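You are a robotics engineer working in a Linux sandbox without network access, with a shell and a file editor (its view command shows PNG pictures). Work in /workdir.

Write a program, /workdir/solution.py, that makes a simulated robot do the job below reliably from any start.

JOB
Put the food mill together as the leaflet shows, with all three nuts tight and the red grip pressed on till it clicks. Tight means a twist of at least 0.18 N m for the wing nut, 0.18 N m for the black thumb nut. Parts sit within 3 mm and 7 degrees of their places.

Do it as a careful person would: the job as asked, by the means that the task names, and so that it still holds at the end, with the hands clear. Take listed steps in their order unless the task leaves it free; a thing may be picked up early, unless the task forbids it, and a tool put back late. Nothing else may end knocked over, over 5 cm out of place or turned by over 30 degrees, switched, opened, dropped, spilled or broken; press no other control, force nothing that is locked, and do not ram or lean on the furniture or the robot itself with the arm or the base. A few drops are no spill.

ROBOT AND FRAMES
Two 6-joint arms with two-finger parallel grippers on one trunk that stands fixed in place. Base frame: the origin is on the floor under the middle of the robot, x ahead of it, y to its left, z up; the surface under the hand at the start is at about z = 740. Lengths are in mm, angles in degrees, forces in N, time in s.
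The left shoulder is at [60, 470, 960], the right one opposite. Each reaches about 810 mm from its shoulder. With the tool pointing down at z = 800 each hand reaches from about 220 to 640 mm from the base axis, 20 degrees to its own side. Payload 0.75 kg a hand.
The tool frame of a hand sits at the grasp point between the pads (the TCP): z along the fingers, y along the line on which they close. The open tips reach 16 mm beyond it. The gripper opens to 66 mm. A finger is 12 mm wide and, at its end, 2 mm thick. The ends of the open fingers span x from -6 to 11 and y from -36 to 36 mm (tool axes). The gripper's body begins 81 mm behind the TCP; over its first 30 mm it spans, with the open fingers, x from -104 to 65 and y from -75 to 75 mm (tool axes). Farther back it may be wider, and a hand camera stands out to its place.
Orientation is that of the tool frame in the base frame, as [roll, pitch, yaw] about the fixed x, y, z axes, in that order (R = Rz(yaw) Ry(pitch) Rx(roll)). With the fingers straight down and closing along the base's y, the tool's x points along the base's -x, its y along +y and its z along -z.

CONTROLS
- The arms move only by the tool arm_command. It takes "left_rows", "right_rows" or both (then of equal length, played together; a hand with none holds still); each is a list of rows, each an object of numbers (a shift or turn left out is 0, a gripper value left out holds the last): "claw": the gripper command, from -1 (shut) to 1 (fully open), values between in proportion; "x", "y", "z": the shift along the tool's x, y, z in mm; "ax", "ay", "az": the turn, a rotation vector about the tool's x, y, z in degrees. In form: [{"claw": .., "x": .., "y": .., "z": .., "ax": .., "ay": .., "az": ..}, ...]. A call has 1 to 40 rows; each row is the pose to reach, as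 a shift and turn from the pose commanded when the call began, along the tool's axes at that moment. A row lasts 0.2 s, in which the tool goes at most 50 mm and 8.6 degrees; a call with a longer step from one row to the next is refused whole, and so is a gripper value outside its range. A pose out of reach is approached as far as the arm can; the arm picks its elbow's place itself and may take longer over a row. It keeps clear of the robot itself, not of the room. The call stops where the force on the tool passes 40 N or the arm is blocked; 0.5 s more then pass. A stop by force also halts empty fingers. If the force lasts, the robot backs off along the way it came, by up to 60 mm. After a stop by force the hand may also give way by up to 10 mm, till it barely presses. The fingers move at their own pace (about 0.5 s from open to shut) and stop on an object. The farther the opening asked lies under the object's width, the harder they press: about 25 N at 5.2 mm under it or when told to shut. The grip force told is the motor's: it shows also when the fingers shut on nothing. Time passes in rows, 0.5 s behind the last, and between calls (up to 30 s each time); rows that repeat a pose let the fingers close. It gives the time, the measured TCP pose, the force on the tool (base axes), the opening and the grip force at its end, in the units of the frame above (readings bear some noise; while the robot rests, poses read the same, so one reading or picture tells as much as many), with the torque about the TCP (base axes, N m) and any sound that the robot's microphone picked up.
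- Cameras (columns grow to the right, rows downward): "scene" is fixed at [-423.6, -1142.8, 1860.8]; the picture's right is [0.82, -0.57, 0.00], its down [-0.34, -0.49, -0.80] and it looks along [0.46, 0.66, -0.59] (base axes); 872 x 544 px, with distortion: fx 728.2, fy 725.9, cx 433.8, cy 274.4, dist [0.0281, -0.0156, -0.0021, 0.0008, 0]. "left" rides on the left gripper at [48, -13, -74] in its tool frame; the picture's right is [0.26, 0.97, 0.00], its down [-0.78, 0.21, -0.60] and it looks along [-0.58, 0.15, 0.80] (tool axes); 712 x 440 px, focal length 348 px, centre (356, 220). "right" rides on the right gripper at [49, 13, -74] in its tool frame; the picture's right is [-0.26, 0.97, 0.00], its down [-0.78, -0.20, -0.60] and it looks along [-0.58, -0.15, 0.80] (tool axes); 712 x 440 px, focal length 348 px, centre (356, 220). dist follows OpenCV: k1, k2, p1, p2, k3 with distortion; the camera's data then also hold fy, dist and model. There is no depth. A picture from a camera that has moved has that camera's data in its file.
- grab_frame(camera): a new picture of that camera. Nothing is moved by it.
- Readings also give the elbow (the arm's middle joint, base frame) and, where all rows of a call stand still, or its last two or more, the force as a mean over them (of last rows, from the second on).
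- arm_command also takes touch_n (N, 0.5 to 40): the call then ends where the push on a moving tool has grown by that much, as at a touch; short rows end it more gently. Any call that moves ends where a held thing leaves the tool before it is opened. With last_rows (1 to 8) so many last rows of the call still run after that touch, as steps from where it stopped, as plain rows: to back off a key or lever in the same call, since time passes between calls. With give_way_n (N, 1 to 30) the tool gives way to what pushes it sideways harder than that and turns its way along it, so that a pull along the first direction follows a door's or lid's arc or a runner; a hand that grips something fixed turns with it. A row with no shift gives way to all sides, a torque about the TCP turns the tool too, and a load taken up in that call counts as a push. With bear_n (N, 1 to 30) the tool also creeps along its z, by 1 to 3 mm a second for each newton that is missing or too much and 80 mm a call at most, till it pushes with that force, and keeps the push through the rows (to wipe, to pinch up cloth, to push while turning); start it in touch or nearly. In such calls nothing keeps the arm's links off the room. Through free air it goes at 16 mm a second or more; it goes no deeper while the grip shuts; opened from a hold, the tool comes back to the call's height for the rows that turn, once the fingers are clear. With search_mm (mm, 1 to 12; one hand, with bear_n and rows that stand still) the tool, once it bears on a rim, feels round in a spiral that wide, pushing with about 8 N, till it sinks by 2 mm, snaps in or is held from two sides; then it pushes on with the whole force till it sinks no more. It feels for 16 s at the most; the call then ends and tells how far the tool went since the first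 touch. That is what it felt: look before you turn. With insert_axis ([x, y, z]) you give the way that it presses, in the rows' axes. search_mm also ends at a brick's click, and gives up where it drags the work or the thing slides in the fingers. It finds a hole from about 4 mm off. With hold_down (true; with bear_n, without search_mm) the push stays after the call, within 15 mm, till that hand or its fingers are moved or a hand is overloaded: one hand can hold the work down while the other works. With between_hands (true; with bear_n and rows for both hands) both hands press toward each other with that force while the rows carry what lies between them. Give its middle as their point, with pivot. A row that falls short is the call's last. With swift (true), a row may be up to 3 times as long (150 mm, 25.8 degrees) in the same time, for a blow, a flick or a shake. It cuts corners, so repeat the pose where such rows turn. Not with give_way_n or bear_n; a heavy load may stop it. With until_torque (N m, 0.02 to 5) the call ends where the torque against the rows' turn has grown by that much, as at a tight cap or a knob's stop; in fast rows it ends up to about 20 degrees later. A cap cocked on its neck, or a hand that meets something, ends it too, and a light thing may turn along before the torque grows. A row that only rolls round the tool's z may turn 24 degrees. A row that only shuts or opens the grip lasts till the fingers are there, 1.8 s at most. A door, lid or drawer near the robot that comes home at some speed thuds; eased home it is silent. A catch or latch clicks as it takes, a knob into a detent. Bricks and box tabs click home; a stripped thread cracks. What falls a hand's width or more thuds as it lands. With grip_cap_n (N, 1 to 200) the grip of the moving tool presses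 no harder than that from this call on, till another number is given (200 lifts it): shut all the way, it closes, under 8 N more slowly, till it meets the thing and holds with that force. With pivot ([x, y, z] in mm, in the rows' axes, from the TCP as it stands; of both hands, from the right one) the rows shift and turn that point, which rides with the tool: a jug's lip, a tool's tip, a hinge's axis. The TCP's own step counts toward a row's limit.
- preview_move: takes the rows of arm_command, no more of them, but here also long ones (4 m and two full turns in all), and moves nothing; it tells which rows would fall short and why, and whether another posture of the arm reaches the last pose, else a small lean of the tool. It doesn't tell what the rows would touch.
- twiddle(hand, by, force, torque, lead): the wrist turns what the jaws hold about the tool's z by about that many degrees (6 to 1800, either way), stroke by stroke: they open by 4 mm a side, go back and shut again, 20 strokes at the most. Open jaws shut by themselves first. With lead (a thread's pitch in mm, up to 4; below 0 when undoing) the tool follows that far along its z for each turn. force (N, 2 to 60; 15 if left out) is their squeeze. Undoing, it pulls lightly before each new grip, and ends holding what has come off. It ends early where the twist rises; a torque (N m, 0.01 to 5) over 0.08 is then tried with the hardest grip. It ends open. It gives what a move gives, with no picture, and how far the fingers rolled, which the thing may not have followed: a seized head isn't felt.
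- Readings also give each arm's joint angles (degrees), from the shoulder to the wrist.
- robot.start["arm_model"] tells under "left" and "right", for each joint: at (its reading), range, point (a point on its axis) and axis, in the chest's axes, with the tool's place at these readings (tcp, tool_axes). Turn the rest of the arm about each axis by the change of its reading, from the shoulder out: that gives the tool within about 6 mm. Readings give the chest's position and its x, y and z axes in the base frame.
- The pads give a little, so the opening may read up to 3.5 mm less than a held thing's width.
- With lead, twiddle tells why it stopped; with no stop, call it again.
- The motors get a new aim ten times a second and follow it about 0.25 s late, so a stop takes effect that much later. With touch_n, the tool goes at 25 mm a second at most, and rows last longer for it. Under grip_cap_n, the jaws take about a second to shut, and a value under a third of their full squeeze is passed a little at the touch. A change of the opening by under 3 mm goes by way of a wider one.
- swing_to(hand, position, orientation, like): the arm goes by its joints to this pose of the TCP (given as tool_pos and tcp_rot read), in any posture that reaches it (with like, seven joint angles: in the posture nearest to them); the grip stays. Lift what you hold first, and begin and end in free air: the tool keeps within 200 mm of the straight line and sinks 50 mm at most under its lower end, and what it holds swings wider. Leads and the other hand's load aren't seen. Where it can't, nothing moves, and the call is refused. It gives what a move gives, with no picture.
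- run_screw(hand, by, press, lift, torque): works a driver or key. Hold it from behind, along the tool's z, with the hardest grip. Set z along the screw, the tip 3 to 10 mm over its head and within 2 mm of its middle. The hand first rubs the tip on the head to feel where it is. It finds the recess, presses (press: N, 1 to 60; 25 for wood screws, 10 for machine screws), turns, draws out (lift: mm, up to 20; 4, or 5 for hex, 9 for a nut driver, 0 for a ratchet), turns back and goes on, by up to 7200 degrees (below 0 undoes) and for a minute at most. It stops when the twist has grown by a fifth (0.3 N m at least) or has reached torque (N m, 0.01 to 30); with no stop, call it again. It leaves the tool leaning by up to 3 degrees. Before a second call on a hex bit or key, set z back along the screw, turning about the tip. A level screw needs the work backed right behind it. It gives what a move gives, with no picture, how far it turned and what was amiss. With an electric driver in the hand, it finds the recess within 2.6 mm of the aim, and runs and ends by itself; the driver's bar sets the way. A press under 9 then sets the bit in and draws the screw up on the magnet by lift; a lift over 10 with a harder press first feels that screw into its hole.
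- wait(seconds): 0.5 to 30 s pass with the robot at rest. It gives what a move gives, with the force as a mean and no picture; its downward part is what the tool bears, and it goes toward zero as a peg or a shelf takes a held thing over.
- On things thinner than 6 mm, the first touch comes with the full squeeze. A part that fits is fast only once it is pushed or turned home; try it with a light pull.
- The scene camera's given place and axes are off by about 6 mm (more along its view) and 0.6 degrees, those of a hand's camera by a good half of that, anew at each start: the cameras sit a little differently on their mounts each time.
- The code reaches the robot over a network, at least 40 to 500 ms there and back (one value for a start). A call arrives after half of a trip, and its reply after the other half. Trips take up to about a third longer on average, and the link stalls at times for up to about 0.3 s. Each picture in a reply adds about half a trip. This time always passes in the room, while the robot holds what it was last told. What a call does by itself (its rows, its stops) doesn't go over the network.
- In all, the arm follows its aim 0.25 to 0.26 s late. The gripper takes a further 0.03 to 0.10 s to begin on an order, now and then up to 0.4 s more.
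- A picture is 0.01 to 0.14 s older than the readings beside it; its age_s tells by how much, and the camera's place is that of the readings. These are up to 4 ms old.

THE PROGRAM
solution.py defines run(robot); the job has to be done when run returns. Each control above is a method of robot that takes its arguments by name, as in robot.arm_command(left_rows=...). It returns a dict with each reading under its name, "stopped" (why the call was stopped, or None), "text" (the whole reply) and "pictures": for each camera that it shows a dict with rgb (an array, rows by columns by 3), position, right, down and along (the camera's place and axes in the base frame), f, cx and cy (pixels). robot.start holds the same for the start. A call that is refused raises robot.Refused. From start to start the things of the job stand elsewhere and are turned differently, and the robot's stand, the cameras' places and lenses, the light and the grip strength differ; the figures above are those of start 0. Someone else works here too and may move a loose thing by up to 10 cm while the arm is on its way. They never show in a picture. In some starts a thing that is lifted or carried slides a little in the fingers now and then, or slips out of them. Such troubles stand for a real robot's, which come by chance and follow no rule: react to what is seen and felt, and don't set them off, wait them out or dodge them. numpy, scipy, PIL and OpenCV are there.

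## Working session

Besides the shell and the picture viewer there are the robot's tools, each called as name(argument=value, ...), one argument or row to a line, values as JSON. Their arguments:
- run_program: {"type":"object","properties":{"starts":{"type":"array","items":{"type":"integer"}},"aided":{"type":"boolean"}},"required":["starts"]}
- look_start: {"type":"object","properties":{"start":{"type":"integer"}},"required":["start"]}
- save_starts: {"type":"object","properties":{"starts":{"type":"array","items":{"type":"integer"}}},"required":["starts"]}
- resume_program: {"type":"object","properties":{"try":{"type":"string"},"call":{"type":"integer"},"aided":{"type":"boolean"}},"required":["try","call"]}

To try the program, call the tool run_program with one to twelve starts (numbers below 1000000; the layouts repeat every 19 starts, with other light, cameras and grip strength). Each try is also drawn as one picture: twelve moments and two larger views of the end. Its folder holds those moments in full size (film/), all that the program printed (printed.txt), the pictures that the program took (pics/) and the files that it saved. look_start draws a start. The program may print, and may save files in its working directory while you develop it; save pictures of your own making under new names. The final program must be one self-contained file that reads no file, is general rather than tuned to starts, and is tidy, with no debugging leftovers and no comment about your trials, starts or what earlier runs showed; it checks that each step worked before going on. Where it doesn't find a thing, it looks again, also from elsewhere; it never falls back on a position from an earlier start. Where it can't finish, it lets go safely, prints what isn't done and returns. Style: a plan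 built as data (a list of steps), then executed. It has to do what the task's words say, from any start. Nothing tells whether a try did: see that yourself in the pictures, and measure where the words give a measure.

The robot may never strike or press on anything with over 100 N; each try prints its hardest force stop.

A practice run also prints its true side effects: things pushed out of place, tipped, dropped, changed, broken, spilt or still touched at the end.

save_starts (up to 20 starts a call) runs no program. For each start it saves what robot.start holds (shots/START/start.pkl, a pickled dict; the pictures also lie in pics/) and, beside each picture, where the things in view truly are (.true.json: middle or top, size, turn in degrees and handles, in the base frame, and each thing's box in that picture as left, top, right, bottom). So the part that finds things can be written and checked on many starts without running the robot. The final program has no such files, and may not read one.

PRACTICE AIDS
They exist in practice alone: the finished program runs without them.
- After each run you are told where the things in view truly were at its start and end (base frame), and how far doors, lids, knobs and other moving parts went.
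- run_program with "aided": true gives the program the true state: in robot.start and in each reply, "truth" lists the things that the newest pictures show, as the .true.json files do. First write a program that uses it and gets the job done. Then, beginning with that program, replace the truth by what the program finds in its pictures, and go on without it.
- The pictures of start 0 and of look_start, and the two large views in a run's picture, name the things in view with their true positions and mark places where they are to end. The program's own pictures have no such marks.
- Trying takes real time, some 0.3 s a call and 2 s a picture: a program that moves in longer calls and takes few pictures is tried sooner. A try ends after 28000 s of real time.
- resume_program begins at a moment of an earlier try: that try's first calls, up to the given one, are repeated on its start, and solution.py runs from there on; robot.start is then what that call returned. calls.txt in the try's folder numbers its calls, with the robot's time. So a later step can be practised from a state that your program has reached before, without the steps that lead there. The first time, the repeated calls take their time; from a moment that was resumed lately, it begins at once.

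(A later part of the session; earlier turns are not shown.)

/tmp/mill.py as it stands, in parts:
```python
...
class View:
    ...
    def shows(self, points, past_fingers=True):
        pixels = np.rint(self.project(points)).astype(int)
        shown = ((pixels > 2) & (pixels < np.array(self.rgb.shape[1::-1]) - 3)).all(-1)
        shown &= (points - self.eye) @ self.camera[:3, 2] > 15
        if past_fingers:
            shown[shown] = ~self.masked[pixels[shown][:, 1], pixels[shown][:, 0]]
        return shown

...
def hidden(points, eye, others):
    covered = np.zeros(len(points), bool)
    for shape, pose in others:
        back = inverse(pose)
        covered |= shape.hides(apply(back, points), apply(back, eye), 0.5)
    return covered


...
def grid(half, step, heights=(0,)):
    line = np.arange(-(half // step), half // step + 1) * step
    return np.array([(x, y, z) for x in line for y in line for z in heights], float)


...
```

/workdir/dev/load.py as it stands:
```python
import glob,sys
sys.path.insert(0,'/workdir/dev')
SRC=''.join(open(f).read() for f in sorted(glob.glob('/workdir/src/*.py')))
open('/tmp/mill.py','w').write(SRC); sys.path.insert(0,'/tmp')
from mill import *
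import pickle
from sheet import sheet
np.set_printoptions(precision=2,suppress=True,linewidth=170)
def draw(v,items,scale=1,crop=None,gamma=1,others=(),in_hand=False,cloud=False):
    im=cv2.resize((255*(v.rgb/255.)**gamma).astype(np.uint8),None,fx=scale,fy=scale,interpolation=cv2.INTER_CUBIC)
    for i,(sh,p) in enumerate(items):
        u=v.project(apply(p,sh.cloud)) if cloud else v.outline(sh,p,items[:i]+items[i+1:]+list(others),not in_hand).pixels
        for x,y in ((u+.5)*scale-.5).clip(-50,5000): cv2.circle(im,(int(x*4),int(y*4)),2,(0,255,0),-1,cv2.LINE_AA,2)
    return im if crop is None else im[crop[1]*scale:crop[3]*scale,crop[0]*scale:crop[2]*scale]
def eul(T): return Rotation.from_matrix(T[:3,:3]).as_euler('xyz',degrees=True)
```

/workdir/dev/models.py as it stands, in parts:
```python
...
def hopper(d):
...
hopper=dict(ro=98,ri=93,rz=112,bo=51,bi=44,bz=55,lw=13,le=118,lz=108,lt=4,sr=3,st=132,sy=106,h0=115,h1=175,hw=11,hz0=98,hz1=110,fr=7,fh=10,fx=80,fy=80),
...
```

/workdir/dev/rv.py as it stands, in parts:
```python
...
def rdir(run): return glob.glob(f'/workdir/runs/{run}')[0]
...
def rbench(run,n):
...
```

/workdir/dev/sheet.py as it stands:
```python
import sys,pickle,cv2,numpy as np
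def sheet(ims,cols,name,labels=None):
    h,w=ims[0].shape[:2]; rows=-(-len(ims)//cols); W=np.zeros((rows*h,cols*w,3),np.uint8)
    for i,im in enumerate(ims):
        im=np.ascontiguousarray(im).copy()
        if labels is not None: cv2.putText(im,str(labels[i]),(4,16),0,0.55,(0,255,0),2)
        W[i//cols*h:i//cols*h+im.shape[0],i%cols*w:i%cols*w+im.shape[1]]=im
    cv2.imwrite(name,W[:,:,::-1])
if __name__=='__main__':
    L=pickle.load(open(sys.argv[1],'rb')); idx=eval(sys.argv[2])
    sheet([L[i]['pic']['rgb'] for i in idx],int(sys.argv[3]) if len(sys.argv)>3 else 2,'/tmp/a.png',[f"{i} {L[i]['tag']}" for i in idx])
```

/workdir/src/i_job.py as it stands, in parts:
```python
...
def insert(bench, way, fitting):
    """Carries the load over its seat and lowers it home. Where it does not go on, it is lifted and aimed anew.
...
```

View /workdir/runs/036_start123/film.png

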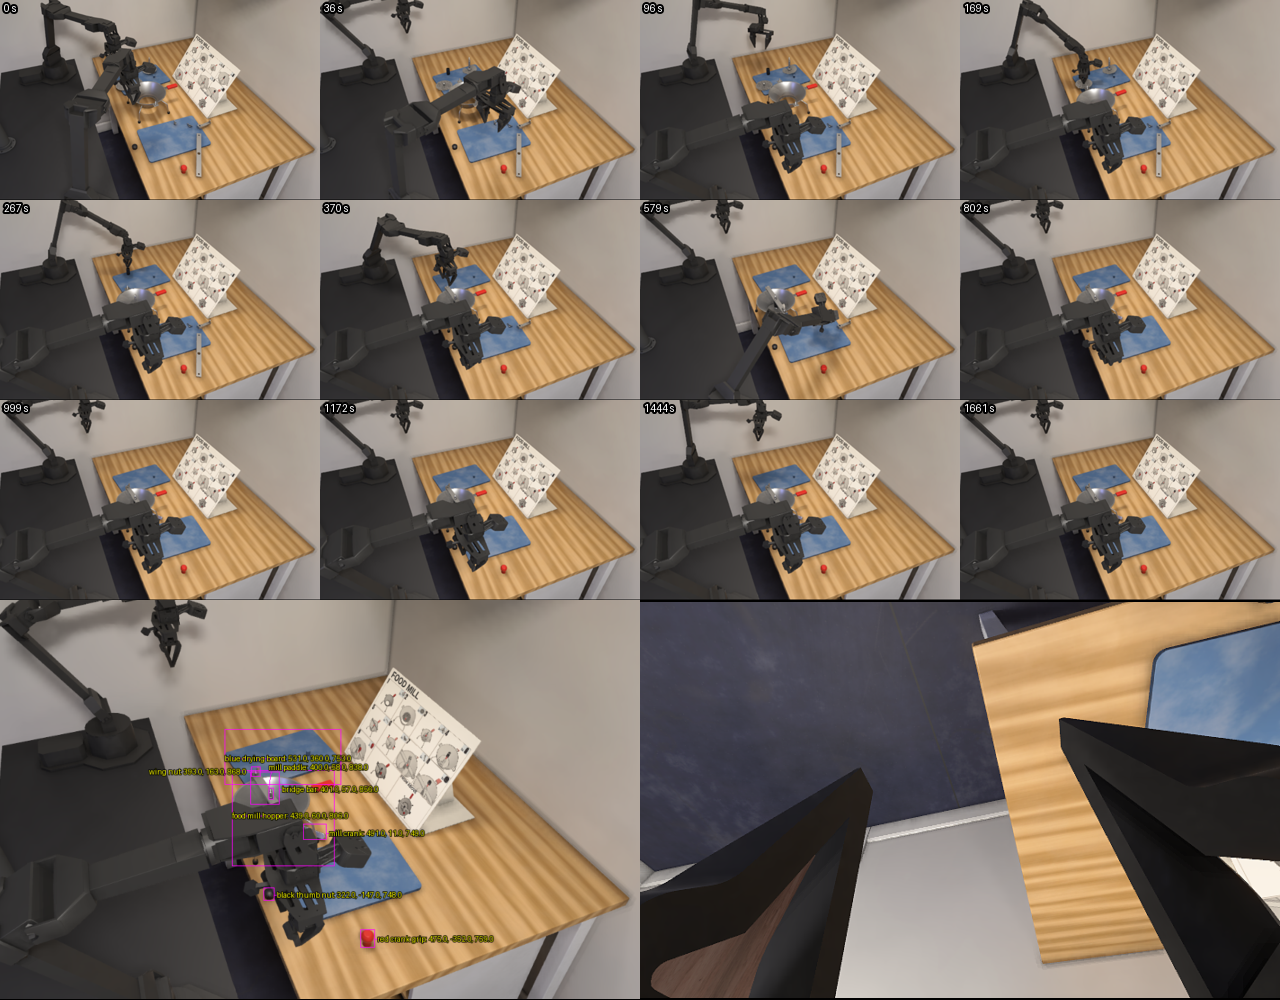

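```bash
cd /workdir && cat src/g_bench.py
```

```text
# ---------------------------------------------------------------- moving about and looking

# x, y, z, yaw and pitch of the left hand; the right one mirrors them.
HIGH_VIEWS = [(290, 380, 1060, -5, -5), (420, 340, 1050, -20, -5), (520, 420, 1020, -5, 5), (440, 440, 1030, -95, 0),
              (430, 230, 1030, -85, 0), (430, 130, 1010, -35, 15), (300, 220, 1010, -105, -5), (520, 250, 1000, -175, -8)]
LOW_VIEWS = [(330, 300, 935, 65, 20), (570, 290, 935, -30, 20), (300, 110, 935, -70, 10), (450, 470, 935, -130, 20)]
PARTS = {"disc": "disc", "paddle": "paddle", "bar": "bar", "crank": "crank", "grip": "grip", "sleeve": "sleeve",
         "thumb nut": "thumb nut", "first wing nut": "wing nut", "second wing nut": "wing nut"}
CLEAR = 15.0


def steady(path):
    return allowed(np.array(path[-1])) and abs(np.diff(path, axis=0)).max(initial=0) < 0.4


class Bench:
    """The two arms, and what is known of the things on the table."""

    def __init__(self, robot):
        self.link = Link(robot)
        self.arms = [Arm(self.link, name) for name in SIDES]
        kinds = {"left board": "board", "right board": "board", "peg": "peg", "leaflet": "leaflet", "hopper": "hopper", **PARTS}
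        self.things = {name: Thing(name, kind) for name, kind in kinds.items()}
        self.hopper, self.top = self.things["hopper"], None
        self.random, self.failures, self.shunned = np.random.default_rng(0), 0, []

    def other(self, arm):
        return self.arms[arm is self.arms[0]]

    def nearest(self, point):
        return min(self.arms, key=lambda arm: np.linalg.norm(point - shoulder(arm.side)))

    def scenery(self, *but):
        return scenery(self.things.values(), but)

    def boards(self):
        return scenery(thing for thing in self.things.values() if thing.kind == "board")

    def uprights(self, *but):
        return scenery((thing for thing in self.things.values() if thing.kind != "board"), but)

    def mill(self):
        return [self.hopper] + [thing for thing in self.things.values() if thing.fitted]

    def loose(self):
        return [self.things[name] for name in PARTS if not self.things[name].fitted]

    def obstacles(self, *but):
        return [TABLE, ROOM] + self.scenery(*but)

    def whim(self, count):
        """Small random costs, so that after a failure things are tried another way."""
        return self.random.uniform(0, min(self.failures, 3), count)

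    def dislike(self, tools):
        """A cost for those of the tool poses that lie near one at which something went wrong."""
        return sum(2.0 * (np.linalg.norm(tools[:, :3, 3] - pose[:3, 3], axis=1) < 45)
                   * (np.linalg.norm(tools[:, :3, :3] - pose[:3, :3], axis=(1, 2)) < 0.45) for pose in self.shunned)

    def route(self, arm, goal, opening):
        """Joint paths that lead up, across and down to the goal, no higher than is needed."""
        start, other = arm.tool(), self.other(arm)
        fixed, levels = self.obstacles() + other.bulk(other.tool()), (start[2, 3], goal[2, 3])

        def free(path, width, margin):
            return steady(path) and all(clearance(arm.bulk(arm.tool_at(joints), width), fixed, margin) >= margin
                                        for joints in path[::-1])

        def way_up(pose, width, level, margin):
            if level <= pose[2, 3]:
                return [arm.joints_for(pose)]
            margin = clearance(arm.bulk(pose, width), fixed, margin + 2) - 2
            ways = [Z] + [-pose[:3, 2]] * int(10 < tilt(pose @ DOWN) < 65) + [Z + 0.3 * spin[:3, 0] for spin in spins(60)]
            paths = (arm.line(pose, arm.drawn_in(frame(way * (level - pose[2, 3]) / way[2]) @ pose)) for way in ways)
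            return next(([arm.joints_for(pose)] + path for path in paths if free(path, width, margin)), None)

        for margin, level in product((CLEAR, 5), sorted([max(levels), *min(levels) + np.arange(0, 300, 20)])):
            up = way_up(start, arm.opening, level, margin)
            down = up and way_up(goal, opening, level, margin)
            if down:
                count = int(abs(down[-1] - up[-1]) @ (550, 550, 450, 200, 200, 100) / 20) + 2
                across = list(np.linspace(up[-1], down[-1], count))
                if free(across, opening, margin):
                    return up[1:], across, down[::-1][1:]
        raise Trouble(f"the {arm.name} hand has no free way")

    def travel(self, arm, goal, opening=None):
        if arm.adrift:
            arm.anchor()
        up, across, down = self.route(arm, goal, arm.opening if opening is None else opening)
        if up:
            arm.follow(up, 22)
        arm.follow(across, 25 if arm.load else 36, opening)
        if down:
            arm.follow(down, 18)

    def park(self, arm):
        place = frame((270, 480 * arm.side, 1080)) @ DOWN
        if np.linalg.norm(difference(arm.tool(), place) / spread(40, 15)) > 1:
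            self.travel(arm, place)
            arm.anchor()

    def go(self, arm, goal, opening=None):
        """Takes a hand to the goal, once the other one is out of the way."""
        self.park(self.other(arm))
        self.travel(arm, goal, opening)

    def survey(self, arm, stations):
        views = []
        for x, y, z, yaw, pitch in stations:
            tool = frame(np.r_[x, y * arm.side, z] + 8 * self.whim(3)) @ pointing(yaw * arm.side, pitch)
            if allowed(arm.joints_for(tool)) and clearance(hand(tool, FULL_OPENING), self.obstacles(), 20) >= 20:
                self.go(arm, tool, FULL_OPENING)
                views.append(arm.look())
        return views

    def views_of(self, point, radius, *but):
        """Close views from two sides of what lies within radius of the point."""
        arm = self.nearest(point)
        arm = self.other(arm) if arm.load else arm
        azimuth, fixed, views = heading(point - shoulder(arm.side)), self.obstacles(), []
        cover = self.uprights(*but)
        for side in (-1, 1) if arm.side * arm.joints()[5] > 0 else (1, -1):
            choices = np.array(list(product(range(20, 160, 20), range(0, 60, 12), 55 + 0.7 * radius + np.array([0, 30, 70, 130]))))
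            tools = np.array([frame(point) @ pointing(azimuth, pitch) @ turn(Z, side * roll) @ shift(x=0.4 * back - 18, z=-back)
                              for roll, pitch, back in choices])
            costs = arm.strain(tools) + abs(choices - (60, 0, 0)) @ (1 / 40, 1 / 30, 1 / 30) + self.whim(len(tools))
            around, eyes = point + grid(0.3 * radius, 0.3 * radius), (tools @ arm.mount())[:, :3, 3]
            costs += sum((40 - angle_between(eyes - point, view.eye - point)).clip(0) / 6 for view in views)
            for tool in tools[cheapest(costs, len(costs))]:
                if (clearance(hand(tool, FULL_OPENING), fixed, CLEAR + 3) >= CLEAR + 3
                        and hidden(around, (tool @ arm.mount())[:3, 3], cover).mean() < 0.3):
                    self.go(arm, tool, FULL_OPENING)
                    views.append(arm.look())
                    break
        return views

    def find_loose(self, views):
        """Checks the loose parts that these views show, and finds those that are missing."""
        boards, standing = self.boards(), self.uprights(*self.loose())
        odds, seen = clutter(views, boards, standing)
        if self.top is None:
            self.top = table_top(seen & (odds < 0.3), self.things["leaflet"].pose)
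        marked = cv2.morphologyEx(np.uint8((odds > 0.5) & self.top), cv2.MORPH_OPEN, np.ones((2, 2))) > 0
        for part in self.loose():
            near = showing(views, part.middle, 4, standing) if part.pose is not None else []
            if len(near) > 2:
                fit = align(near, part.shape, part.pose, LYING, 2, self.scenery(part))
                part.pose, part.last_seen = fit.pose if fit.share > 0.3 else None, part.middle
        for part in self.loose():
            if part.pose is None and all(arm.load is not part for arm in self.arms):
                fit = find_part(views, part.kind, marked & ~grown(footprint(scenery(self.loose())), 1), boards, self.uprights())
                part.pose = fit and fit.pose

    def search(self, part):
        """Looks for a part that is not where it was: round its last place first, then all over the table."""
        first, views = self.arms[0], []
        if part.last_seen is not None:
            first = self.nearest(part.last_seen)
            self.find_loose(self.views_of(np.r_[part.last_seen[:2], TABLE_Z], 170, *self.things.values()))
        for arm in (first, self.other(first)):
            if part.pose is None and not arm.load:
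                views += self.survey(arm, HIGH_VIEWS + LOW_VIEWS)
                self.refit_mill(showing(views, self.hopper.pose[:3, 3] + RIM_Z * Z, 4))
                self.find_loose(views)
        if part.pose is None:
            raise Trouble(f"the {part.name} is not to be seen")

    def locate(self, part):
        """Measures from close by how a loose part lies, after searching for it if need be."""
        for _ in range(3):
            if part.pose is None:
                self.search(part)
            views, others = self.views_of(part.middle, part.shape.radius, part), self.scenery(part)
            anew = fit_part(views, part.kind, (part.middle + grid(8, CELL))[:, :2], self.boards(), others)
            fit = likeliest([align(views, part.shape, part.pose, LYING, 2.5, others)] + [anew] * (anew is not None))
            if fit.share > least_share(part.kind) and has_colour(views, part.kind, fit.pose):
                part.pose = rested(views, part.shape, fit, self.boards(), others)
                return
            part.pose, part.last_seen = None, part.middle
        raise Trouble(f"the {part.name} is not where it seemed to be")

    def move_mill(self, pose):
        change = pose @ inverse(self.hopper.pose)
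        for thing in self.mill():
            thing.pose = change @ thing.pose

    def fit_mill(self, views, start):
        """Fits the hopper, together with the bar once that lies on it, from this pose."""
        change, bar = start @ inverse(self.hopper.pose), self.things["bar"]
        riders = [(bar.shape, change @ bar.pose)] if bar.fitted else []
        others = [(thing.shape, change @ thing.pose) for thing in self.mill()[1:] if thing is not bar] + self.scenery(*self.mill())
        return align(views, self.hopper.shape, start, spread((3, 3, 1.2), (0.2, 0.2, 0.8)), 2, others, riders=riders)

    def mill_in(self, view):
        """The mill's pose in one view, off by the few millimetres that the arm's posture errs; None if it is not there."""
        known = self.hopper.pose
        fits = [self.fit_mill([view], known)]
        if fits[0].length < 400:
            return known
        levels = [shift(z=z) @ stood(known) for z in range(-4, 9, 2)]
        starts = scan([view], self.hopper.shape, levels, grid(6, 1.5), 1.5, 4, self.scenery(self.hopper))
        starts += [known @ spin @ shift(x=2.7) @ inverse(spin) for spin in spins(60)]
        fits += [self.fit_mill([view], start) for start in starts]
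        scores = [fit.share - np.linalg.norm(difference(fit.pose, known)[:3]) / 100 for fit in fits]
        return fits[np.argmax(scores)].pose if max(scores) > FOUND - 0.02 else None

    def follow_mill(self, view):
        """Makes sure that the mill is where it should be before a hand comes close."""
        pose = self.mill_in(view)
        if pose is None:
            self.seek_mill()
            raise Trouble("the mill was not where it had been")
        self.move_mill(pose)

    def track_swing(self, view, pinch):
        """Follows the hopper as it swings about the place where the fingers pinch its rim."""
        poses = [frame(pinch) @ turn(Z, yaw) @ frame(-pinch) @ self.hopper.pose for yaw in np.arange(-12, 12.1, 0.75)]
        starts = scan([view], self.hopper.shape, poses, grid(4.5, 1.5), 1.5, 3, self.scenery(self.hopper))
        fit = best_fit([self.fit_mill([view], start) for start in starts])
        if fit.share > FOUND:
            self.move_mill(fit.pose)

    def refit_mill(self, views):
        """Finds the mill again, which may have been pushed or turned, in views that show much of it."""
        pose, others = stood(self.hopper.pose), self.scenery(self.hopper)
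        near, = scan(views, RIM, [pose], grid(24, 3), 3, 1)
        near = stood(align(views, RIM, near, ON_TABLE, 3).pose)
        starts = scan(views, FITTINGS, [near @ turn(Z, yaw) for yaw in np.arange(-20, 20, 0.8)], np.zeros((1, 3)), 1.5, 2, others)
        fits = [self.fit_mill(views, start) for start in [pose, near] + starts]
        fit = max(fits, key=lambda fit: fit.share - abs(difference(fit.pose, pose)[5]) / 20)
        if fit.share > FOUND:
            self.move_mill(fit.pose)
        return fit.share > FOUND

    def seek_mill(self):
        """Looks from high up for the mill, which is not where it was."""
        centre = self.hopper.pose[:3, 3] + RIM_Z * Z
        views = self.views_of(centre, 260, *self.things.values())
        if views and not self.refit_mill(views):
            fit = find_hopper(views, centre[:2], 130)
            if fit.share < 0.3:
                raise Trouble("the hopper is not to be seen")
            self.move_mill(fit.pose)
            self.refit_mill(views)

    def look_at_mill(self, point, radius):
        """Views of what lies round this point of the mill, which is found anew in them."""
        local = apply(inverse(self.hopper.pose), point)
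        views = self.views_of(point, radius, *self.mill()[1:], *self.loose())
        if not self.refit_mill(views):
            self.seek_mill()
            views = self.views_of(apply(self.hopper.pose, local), radius, *self.mill()[1:], *self.loose())
            self.refit_mill(views)
        for view in views:
            pose = self.mill_in(view)
            if pose is not None:
                view.move(self.hopper.pose @ inverse(pose))
        return views

    def refit_on_mill(self, views, part, turns=0):
        """Follows a fitted part that has a little play, or may have turned by up to `turns` degrees."""
        others, pose = self.scenery(part), part.pose
        doubt = spread((0.8, 0.8, 0.3), (0.2, 0.2, 3))
        fits = [align(views, part.shape, pose, doubt, 1.2, others)]
        if turns and KINDS[part.kind].period:
            found = scan(views, part.shape, [pose @ turn(Z, yaw) for yaw in range(-turns, turns, 2)], grid(1, 1), 1.5, 3, others)
            fits += [align(views, part.shape, start, doubt, 1.2, others) for start in found]
        fit = best_fit(fits, lead=0.04)
        if fit.share > 0.25:
            part.pose = flush(fit.pose, pose)

    def check_grip(self, arm):
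        """Measures how the load sits in the fingers, in which it may have slid. Gives the view past the load."""
        view, part = arm.look(), arm.load
        if arm.opening < arm.hold.width - 5:
            raise Slipped(f"the {part.name} is gone from the fingers")
        tool, axes, others = view.tool, view.tool[:3, :3], self.scenery()
        firm, loose = spread((0.7, 0.3, 0.7), (0.7, 1.5, 0.7)), spread((2, 0.3, 2), (1.5, 4, 1.5))
        fit = best_fit([align([view], part.shape, tool @ shift(x=x) @ arm.taken, firm, 1.2, others, axes)
                        for x in (0, -2, 2, -4, 4)], lead=0.03)
        slides = [([0], [0], firm), (range(-60, 61, 3), [0], loose), (range(-24, 25, 3), range(-45, 46, 5), loose)]
        for pitches, yaws, doubt in slides:
            if len(yaws) > 1 and (fit.share > 0.5 or not KINDS[part.kind].period):
                break
            poses = [tool @ turn(Y, pitch) @ arm.taken @ turn(Z, yaw) for pitch, yaw in product(pitches, yaws)]
            found = scan([view], part.shape, poses, grid(9, 1.5)[:, [0, 2, 1]] @ axes.T, 1.5, 3, others)
            slid = best_fit([align([view], part.shape, pose, doubt, 1.5, others, axes) for pose in found])
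            turned = np.degrees(np.linalg.norm(difference(slid.pose, fit.pose)[3:]))
            if slid.share > max(fit.share + 0.08 + min(turned / 100, 0.1), 0.3):
                fit, arm.taken = slid, inverse(tool) @ slid.pose
        if fit.share > 0.25:
            arm.grip = inverse(tool) @ fit.pose
        view.cover([(part.shape, tool @ arm.grip)])
        return view


def flush(pose, seat):
    """The pose, set square on the plane of the seat."""
    local = inverse(seat) @ pose
    return seat @ shift(*local[:2, 3]) @ turn(Z, heading(local[:3, 0]))


def cheapest(costs, count):
    order = np.argsort(costs)[:count]
    return order[np.isfinite(costs[order])]
```

```bash
cd /workdir && sed -n 183,212p runs/036_start123/trace.txt | cut -c1-220; ls runs/036_start123/ov | tail -150 | tr '\n' ' ' | cut -c1-1500; cat dev/rv.py; cat dev/crop.py; cat dev/ovs.py
```

```text
[ 365  755s]   roll 5 True z 139.6 o 12.3 T 0.36 F [ 0.1 -1.2  0.9]
[ 372  765s]  mill True [ 0.6  0.7  0.4  0.1  0.2 -0. ] 0.83 0.75 0.79 0.76 0.79 len3652
[ 372  765s]  on mill paddle [ 0.1  0.2 -0.  -0.  -0.  -0.8] best 0.62 len886
[ 372  765s]  inspect second wing nut [   0.    -0.2   -5.9    0.8   -0.6 -147.9] 0.19 0.61 0.61 0.61 len638 | true-off [ 2.6 -2.5  1.1] tilt 0 z [860.0, 877.0]
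[ 372  765s] ==== 9 set the crank on the square (cpu 93)
[ 378  782s] locate crank [ 658.5 -159.7  751.5] t8 [-2.  -1.8  2.2 -2.5 -0.2  0.5] 0.61 0.61 0.54 0.22 0.54 0.61 0.61 len1518 | true-off [-3.4 -7.8 -4. ] tilt 8 z [740.0, 776.0]
[ 378  782s] take crank right cost 4.0 hold 7 tilt 34->42 open 36/36 to [401.9  55.6 865. ] t0
[ 381  788s]  settle [-0.2  0.7  0. ]
[ 384  792s]  grip o19.4 [-0.2  0.1 -0.1 -0.1  0.   0.5] best 0.56 first 0.54 len513
[ 386  797s] STOP stopped in row 15 (right hand): the held thing left the tool; the commanded pose is now the measured one
[ 386  797s] TROUBLE Slipped('something slipped out of the right hand')  <command:781 <play:790 <w:2359 <follow:816 <travel:1292 <go:1305
[ 393  812s]  mill True [-0.5  0.9  0.9  0.5  0.1  0.1] 0.61 0.59 0.46 0.56 0.46 len4967
[ 393  812s]  on mill paddle [ 0.2 -0.1 -0.   0.  -0.   0.5] best 0.66 len1213
[ 393  812s] SEARCH crank
[ 400  825s] found [('crank', None), ('grip', ([474.0, -356.0], 1)), ('thumb nut', ([322.0, -149.0], 3))]
[ 426  868s]  mill True [ 0.1 -0.4 -0.7 -0.3 -0.1  0.1] 0.78 0.78 0.77 0.78 0.77 len7184
[ 426  868s] found [('crank', None), ('grip', ([474.0, -354.0], 1)), ('thumb nut', ([322.0, -149.0], 3))]
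[ 454  916s]  mill True [ 0.2  0.   0.   0.  -0.1  0.1] 0.67 0.64 0.58 0.64 0.65 len7714
[ 454  916s] found [('crank', None), ('grip', ([474.0, -356.0], 0)), ('thumb nut', ([321.0, -149.0], 3))]
[ 454  916s] TROUBLE Trouble('the crank is not to be seen')  <search:1366 <w:2359 <locate:1372 <w:2359 <choose_way:2099 <put_on:2136
[ 462  938s]  mill True [-0.4  0.1 -0.5  0.3  0.2 -0.4] 0.74 0.61 0.62 0.62 0.64 len4748
[ 462  938s]  on mill paddle [ 0.  -0.3 -0.   0.  -0.   0.3] best 0.59 len1175
[ 462  938s] SEARCH crank
[ 468  948s] found [('crank', None), ('grip', ([474.0, -356.0], 0)), ('thumb nut', ([321.0, -149.0], 3))]
[ 493  990s]  mill True [ 0.4 -0.4  0.2 -0.4 -0.2  0.3] 0.80 0.81 0.81 0.81 0.81 len6461
[ 493  990s] found [('crank', None), ('grip', ([474.0, -354.0], 3)), ('thumb nut', ([321.0, -149.0], 3))]
[ 521 1039s]  mill True [ 0.2  0.3  0.2  0.1 -0.1  0.1] 0.68 0.65 0.64 0.64 0.65 len7415
[ 521 1039s] found [('crank', None), ('grip', ([473.0, -356.0], 1)), ('thumb nut', ([322.0, -149.0], 3))]
[ 521 1039s] TROUBLE Trouble('the crank is not to be seen')  <search:1366 <w:2359 <locate:1372 <w:2359 <choose_way:2099 <put_on:2136
[ 528 1060s]  mill True [-0.7  0.2 -0.5  0.2  0.4 -0.5] 0.79 0.61 0.60 0.60 0.66 len5259
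0682.jpg 0682.pkl 0684.jpg 0684.pkl 0686.jpg 0686.pkl 0689.jpg 0689.pkl 0691.jpg 0691.pkl 0693.jpg 0693.pkl 0695.jpg 0695.pkl 0700.jpg 0700.pkl 0702.jpg 0702.pkl 0704.jpg 0704.pkl 0706.jpg 0706.pkl 0708.jpg 0708.pkl 0710.jpg 0710.pkl 0712.jpg 0712.pkl 0714.jpg 0714.pkl 0717.jpg 0717.pkl 0719.jpg 0719.pkl 0721.jpg 0721.pkl 0723.jpg 0723.pkl 0728.jpg 0728.pkl 0730.jpg 0730.pkl 0732.jpg 0732.pkl 0736.jpg 0736.pkl 0738.jpg 0738.pkl 0740.jpg 0740.pkl 0742.jpg 0742.pkl 0744.jpg 0744.pkl 0746.jpg 0746.pkl 0748.jpg 0748.pkl 0750.jpg 0750.pkl 0752.jpg 0752.pkl 0755.jpg 0755.pkl 0757.jpg 0757.pkl 0759.jpg 0759.pkl 0761.jpg 0761.pkl 0766.jpg 0766.pkl 0768.jpg 0768.pkl 0770.jpg 0770.pkl 0772.jpg 0772.pkl 0774.jpg 0774.pkl 0776.jpg 0776.pkl 0778.jpg 0778.pkl 0780.jpg 0780.pkl 0783.jpg 0783.pkl 0785.jpg 0785.pkl 0787.jpg 0787.pkl 0789.jpg 0789.pkl 0795.jpg 0795.pkl 0798.jpg 0798.pkl 0800.jpg 0800.pkl 0804.jpg 0804.pkl 0806.jpg 0806.pkl 0808.jpg 0808.pkl 0810.jpg 0810.pkl 0812.jpg 0812.pkl 0814.jpg 0814.pkl 0816.jpg 0816.pkl 0818.jpg 0818.pkl 0820.jpg 0820.pkl 0823.jpg 0823.pkl 0825.jpg 0825.pkl 0827.jpg 0827.pkl 0829.jpg 0829.pkl 0834.jpg 0834.pkl 0836.jpg 0836.pkl 0838.jpg 0838.pkl 0840.jpg 0840.pkl 0842.jpg 0842.pkl 0844.jpg 0844.pkl 0846.jpg 0846.pkl 0848.jpg 0848.pkl 0851.jpg 0851.pkl 0853.jpg 0853.pkl 0855.jpg 0855.pkl 0857.jpg 0857.pkl 
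# replay of views recorded by trace.py
import sys,glob,pickle
sys.path.insert(0,'/workdir/dev')
from load import *
import load
np.set_printoptions(precision=2,suppress=True,linewidth=200)
class FakeArm:
    def __init__(s,d): s.d=d; s.opening=d['opening']; s.name=d['arm']; s.side=SIDES[s.name]
    def joints(s): return s.d['joints']
    def tool_at(s,j): return s.d['tool']
    def mount(s): return inverse(s.d['tool'])@s.d['camera']
def rdir(run): return glob.glob(f'/workdir/runs/{run}')[0]
def rview(run,n):
    d=pickle.load(open(f'{rdir(run)}/ov/{n:04d}.pkl','rb'))
    v=View(dict(rgb=cv2.imdecode(d['rgb'],1),f=d['focal'],cx=d['centre'][0]+.5,cy=d['centre'][1]+.5),FakeArm(d))
    return v,d
def rbench(run,n):
    v,d=rview(run,n)
    b=Bench.__new__(Bench)
    kinds = {"left board": "board", "right board": "board", "peg": "peg", "leaflet": "leaflet", "hopper": "hopper", **PARTS}
    st=max((pickle.load(open(f,'rb')) for f in glob.glob(rdir(run)+'/state*.pkl')),key=lambda s:s['n'] if s['n']<=n else -1)
    b.things={k:Thing(k,kind,d['things'][k],None,st['things'][k][1]) for k,kind in kinds.items()}
    b.hopper=b.things['hopper']; b.top=st['top']; b.failures=0; b.shunned=[]; b.random=np.random.default_rng(0)
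    a=v.arm; a.load=None; held=[]
    if d['load']:
        a.load=b.things[d['load'][0]]; a.grip,a.taken=d['load'][1:3]; held=[(a.load.shape,v.tool@a.grip)]
        a.hold=min(KINDS[a.load.kind].holds,key=lambda h:abs(h.width-a.opening))
    b.arms=[a]
    return b,v,held,d
def dd(a,b): d=difference(a,b); return np.r_[d[:3],np.degrees(d[3:])]
def draw(v,items,sc=2):
    im=cv2.resize(v.rgb,None,fx=sc,fy=sc,interpolation=cv2.INTER_CUBIC)
    for i,(sh,p) in enumerate(items):
        for x,y in (v.outline(sh,p,items[:i]+items[i+1:]).pixels*sc+(sc-1)/2).clip(-50,5000): cv2.circle(im,(int(x*4),int(y*4)),3,(0,255,0),-1,cv2.LINE_AA,2)
    return im
import os
def pair(run,last):
    prev=max(int(f[:4]) for f in os.listdir(rdir(run)+'/ov') if int(f[:4])<last)
    b,v,held,d=rbench(run,last); return b,[rview(run,prev)[0],v],d
def lines(run,pat):
    import re
    return [(int(l[1:5]),l) for l in open(rdir(run)+'/trace.txt') if re.search(pat,l)]
def fbench(run,n):
    "a bench with real Arm objects; the other arm parked"
    b,v,held,d=rbench(run,n)
    st=max((pickle.load(open(f,'rb')) for f in glob.glob(rdir(run)+'/state*.pkl')),key=lambda s:s['n'] if s['n']<=n else -1)
    class L: pass
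    link=L(); link.reading={}; link.clicked=False; arms=[]
    for name,s in zip(SIDES,st['arms']):
        a=Arm.__new__(Arm); a.link,a.name,a.side=link,name,SIDES[name]; a.errors,a.aim,a.adrift,a.given_mount=s; a.load=a.hold=a.origin=a.taken=a.grip=None
        q=d['joints'] if name==d['arm'] else a.joints_for(frame((270,480*a.side,1080))@DOWN)
        T=forward(a.side,q)[0]
        link.reading.update({f'{name}_tool_pos':T[:3,3],f'{name}_tcp_rot':Rotation.from_matrix(T[:3,:3]).as_euler('xyz',degrees=True),f'{name}_opening':d['opening'] if name==d['arm'] else 66})
        if name==d['arm']:
            me=a
            if v.arm.load: a.load,a.hold,a.grip,a.taken=v.arm.load,v.arm.hold,v.arm.grip,v.arm.taken
        arms.append(a)
    b.arms,b.link=arms,link
    return b,me,v
# crop.py run:n[,n*]:thing ... [half] : crops round a thing (as recorded after the look), outline from the overlay
import sys,os
from rv import *
from sheet import sheet
args=sys.argv[1:]; half=int(args.pop()) if ':' not in args[-1] else 70
ims=[];lab=[]
for a in args:
    r,ns,name=a.split(':'); have=sorted({int(f[:4]) for f in os.listdir(rdir(r)+'/ov')})
    for n in ns.split(','):
        for k in [h for h in have if h<=int(n.strip('*'))][-2 if '*' in n else -1:]:
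            v,d=rview(r,k)
            nm=name.replace('_',' ')
            if nm=='hand': p=apply(v.tool,[0,0,8])
            elif nm[0].isdigit(): p=np.array(list(map(float,nm.split('/'))))
            else: p=apply(d['things'][nm],SHAPES[PARTS.get(nm,nm)].middle)
            x,y=(2*v.project(p)).astype(int); f=f'{rdir(r)}/ov/{k:04d}.jpg'
            im=cv2.imread(f)[:,:,::-1] if os.path.exists(f) and not os.environ.get('RAW') else cv2.resize(v.rgb,None,fx=2,fy=2,interpolation=cv2.INTER_CUBIC)
            im=np.pad(im,((600,600),(600,600),(0,0)))[y+600-2*half:y+600+2*half,x+600-2*half:x+600+2*half]
            im=(255*(im/255.)**float(os.environ.get('G',.7))).astype(np.uint8)
            ims.append(cv2.resize(im,(340,340),interpolation=cv2.INTER_CUBIC)); lab.append(f'{r[-3:]} {k}')
sheet(ims,min(len(ims),4),'/tmp/a.png',lab)
# ovs.py run:n[,n..] run:n ... [scale]   (n<0.. nearest recorded view at or before |n|; n* = that and the one before)
import sys,cv2,glob,os,pickle,numpy as np
sys.path.insert(0,'/workdir/dev')
from sheet import sheet
args=sys.argv[1:]; sc=float(args.pop()) if ':' not in args[-1] else .45
ims=[];lab=[]
for a in args:
    r,ns=a.split(':'); run=glob.glob(f'/workdir/runs/{r}')[0]; have=sorted({int(f[:4]) for f in os.listdir(run+'/ov')})
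    for n in ns.split(','):
        ks=[h for h in have if h<=int(n.strip('*'))][-2 if '*' in n else -1:]
        for k in ks:
            f=f'{run}/ov/{k:04d}.jpg'
            im=cv2.imread(f)[:,:,::-1] if os.path.exists(f) else cv2.resize(cv2.imdecode(pickle.load(open(f[:-3]+'pkl','rb'))['rgb'],1),None,fx=2,fy=2)
            ims.append(cv2.resize(im,None,fx=sc,fy=sc,interpolation=cv2.INTER_AREA)); lab.append(f'{r[-2:]} {k}')
sheet(ims,min(len(ims),2 if sc>.4 else 3),'/tmp/a.png',lab)
```

```bash
cd /workdir && export OMP_NUM_THREADS=1 OPENBLAS_NUM_THREADS=1; cat > /tmp/t.py <<'E'
import sys; sys.path.insert(0,'/workdir/dev')
from rv import *
run='036_start123'
have=sorted({int(f[:4]) for f in os.listdir(rdir(run)+'/ov')})
out=[]
for k in [h for h in have if 386<h<=455]:
    b,v,held,d=rbench(run,k)
    p=np.array([491,11,749.])
    around=p+grid(15,15)
    s=v.shows(around).mean(); h=hidden(around,v.eye,[(b.hopper.shape,b.hopper.pose)]).mean()
    print(k,d['arm'],v.eye.round(),'shows %.2f hidden %.2f'%(s,h),np.linalg.norm(v.eye-p).round())
    if s>.5 and h<.7: out.append(k)
print(','.join(map(str,out)))
open('/tmp/ks','w').write(','.join(map(str,out)))
E
python /tmp/t.py; cd dev; RAW=1 python crop.py 036_start123:$(cat /tmp/ks):491/11/749 90
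```

```text
391 left [ 411.  125. 1056.] shows 1.00 hidden 1.00 337.0
393 left [ 291.   85. 1032.] shows 1.00 hidden 1.00 355.0
395 left [320.  65. 971.] shows 1.00 hidden 1.00 285.0
400 left [496. 129. 985.] shows 1.00 hidden 0.89 264.0
403 left [ 252.  374. 1143.] shows 0.00 hidden 1.00 587.0
405 left [ 379.  343. 1135.] shows 0.00 hidden 1.00 522.0
407 left [ 467.  414. 1099.] shows 0.00 hidden 0.11 535.0
409 left [ 430.  490. 1113.] shows 1.00 hidden 0.11 604.0
411 left [ 420.  276. 1107.] shows 1.00 hidden 1.00 451.0
413 left [ 377.  156. 1074.] shows 1.00 hidden 1.00 373.0
415 left [ 304.  269. 1097.] shows 0.00 hidden 1.00 472.0
417 left [ 558.  275. 1087.] shows 1.00 hidden 0.11 434.0
420 left [315. 238. 999.] shows 0.00 hidden 0.89 381.0
422 left [510. 318. 997.] shows 0.00 hidden 0.00 396.0
424 left [ 272.  165. 1006.] shows 0.67 hidden 0.78 371.0
426 left [485. 537. 995.] shows 0.00 hidden 0.11 581.0
431 right [ 250. -366. 1142.] shows 0.00 hidden 0.11 596.0
433 right [ 379. -335. 1135.] shows 0.33 hidden 0.11 530.0
435 right [ 466. -409. 1092.] shows 0.00 hidden 0.33 543.0
437 right [ 433. -489. 1104.] shows 1.00 hidden 0.33 616.0
439 right [ 420. -274. 1107.] shows 1.00 hidden 0.22 464.0
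441 right [ 368. -154. 1072.] shows 1.00 hidden 0.44 383.0
443 right [ 302. -261. 1096.] shows 0.00 hidden 0.11 479.0
445 right [ 566. -264. 1082.] shows 1.00 hidden 0.22 438.0
448 right [ 315. -225.  995.] shows 0.00 hidden 0.11 384.0
450 right [ 505. -315.  994.] shows 0.00 hidden 0.22 408.0
452 right [ 269. -162. 1001.] shows 0.67 hidden 0.44 378.0
454 right [ 488. -528.  993.] shows 0.00 hidden 0.33 591.0
409,417,437,439,441,445,452
```

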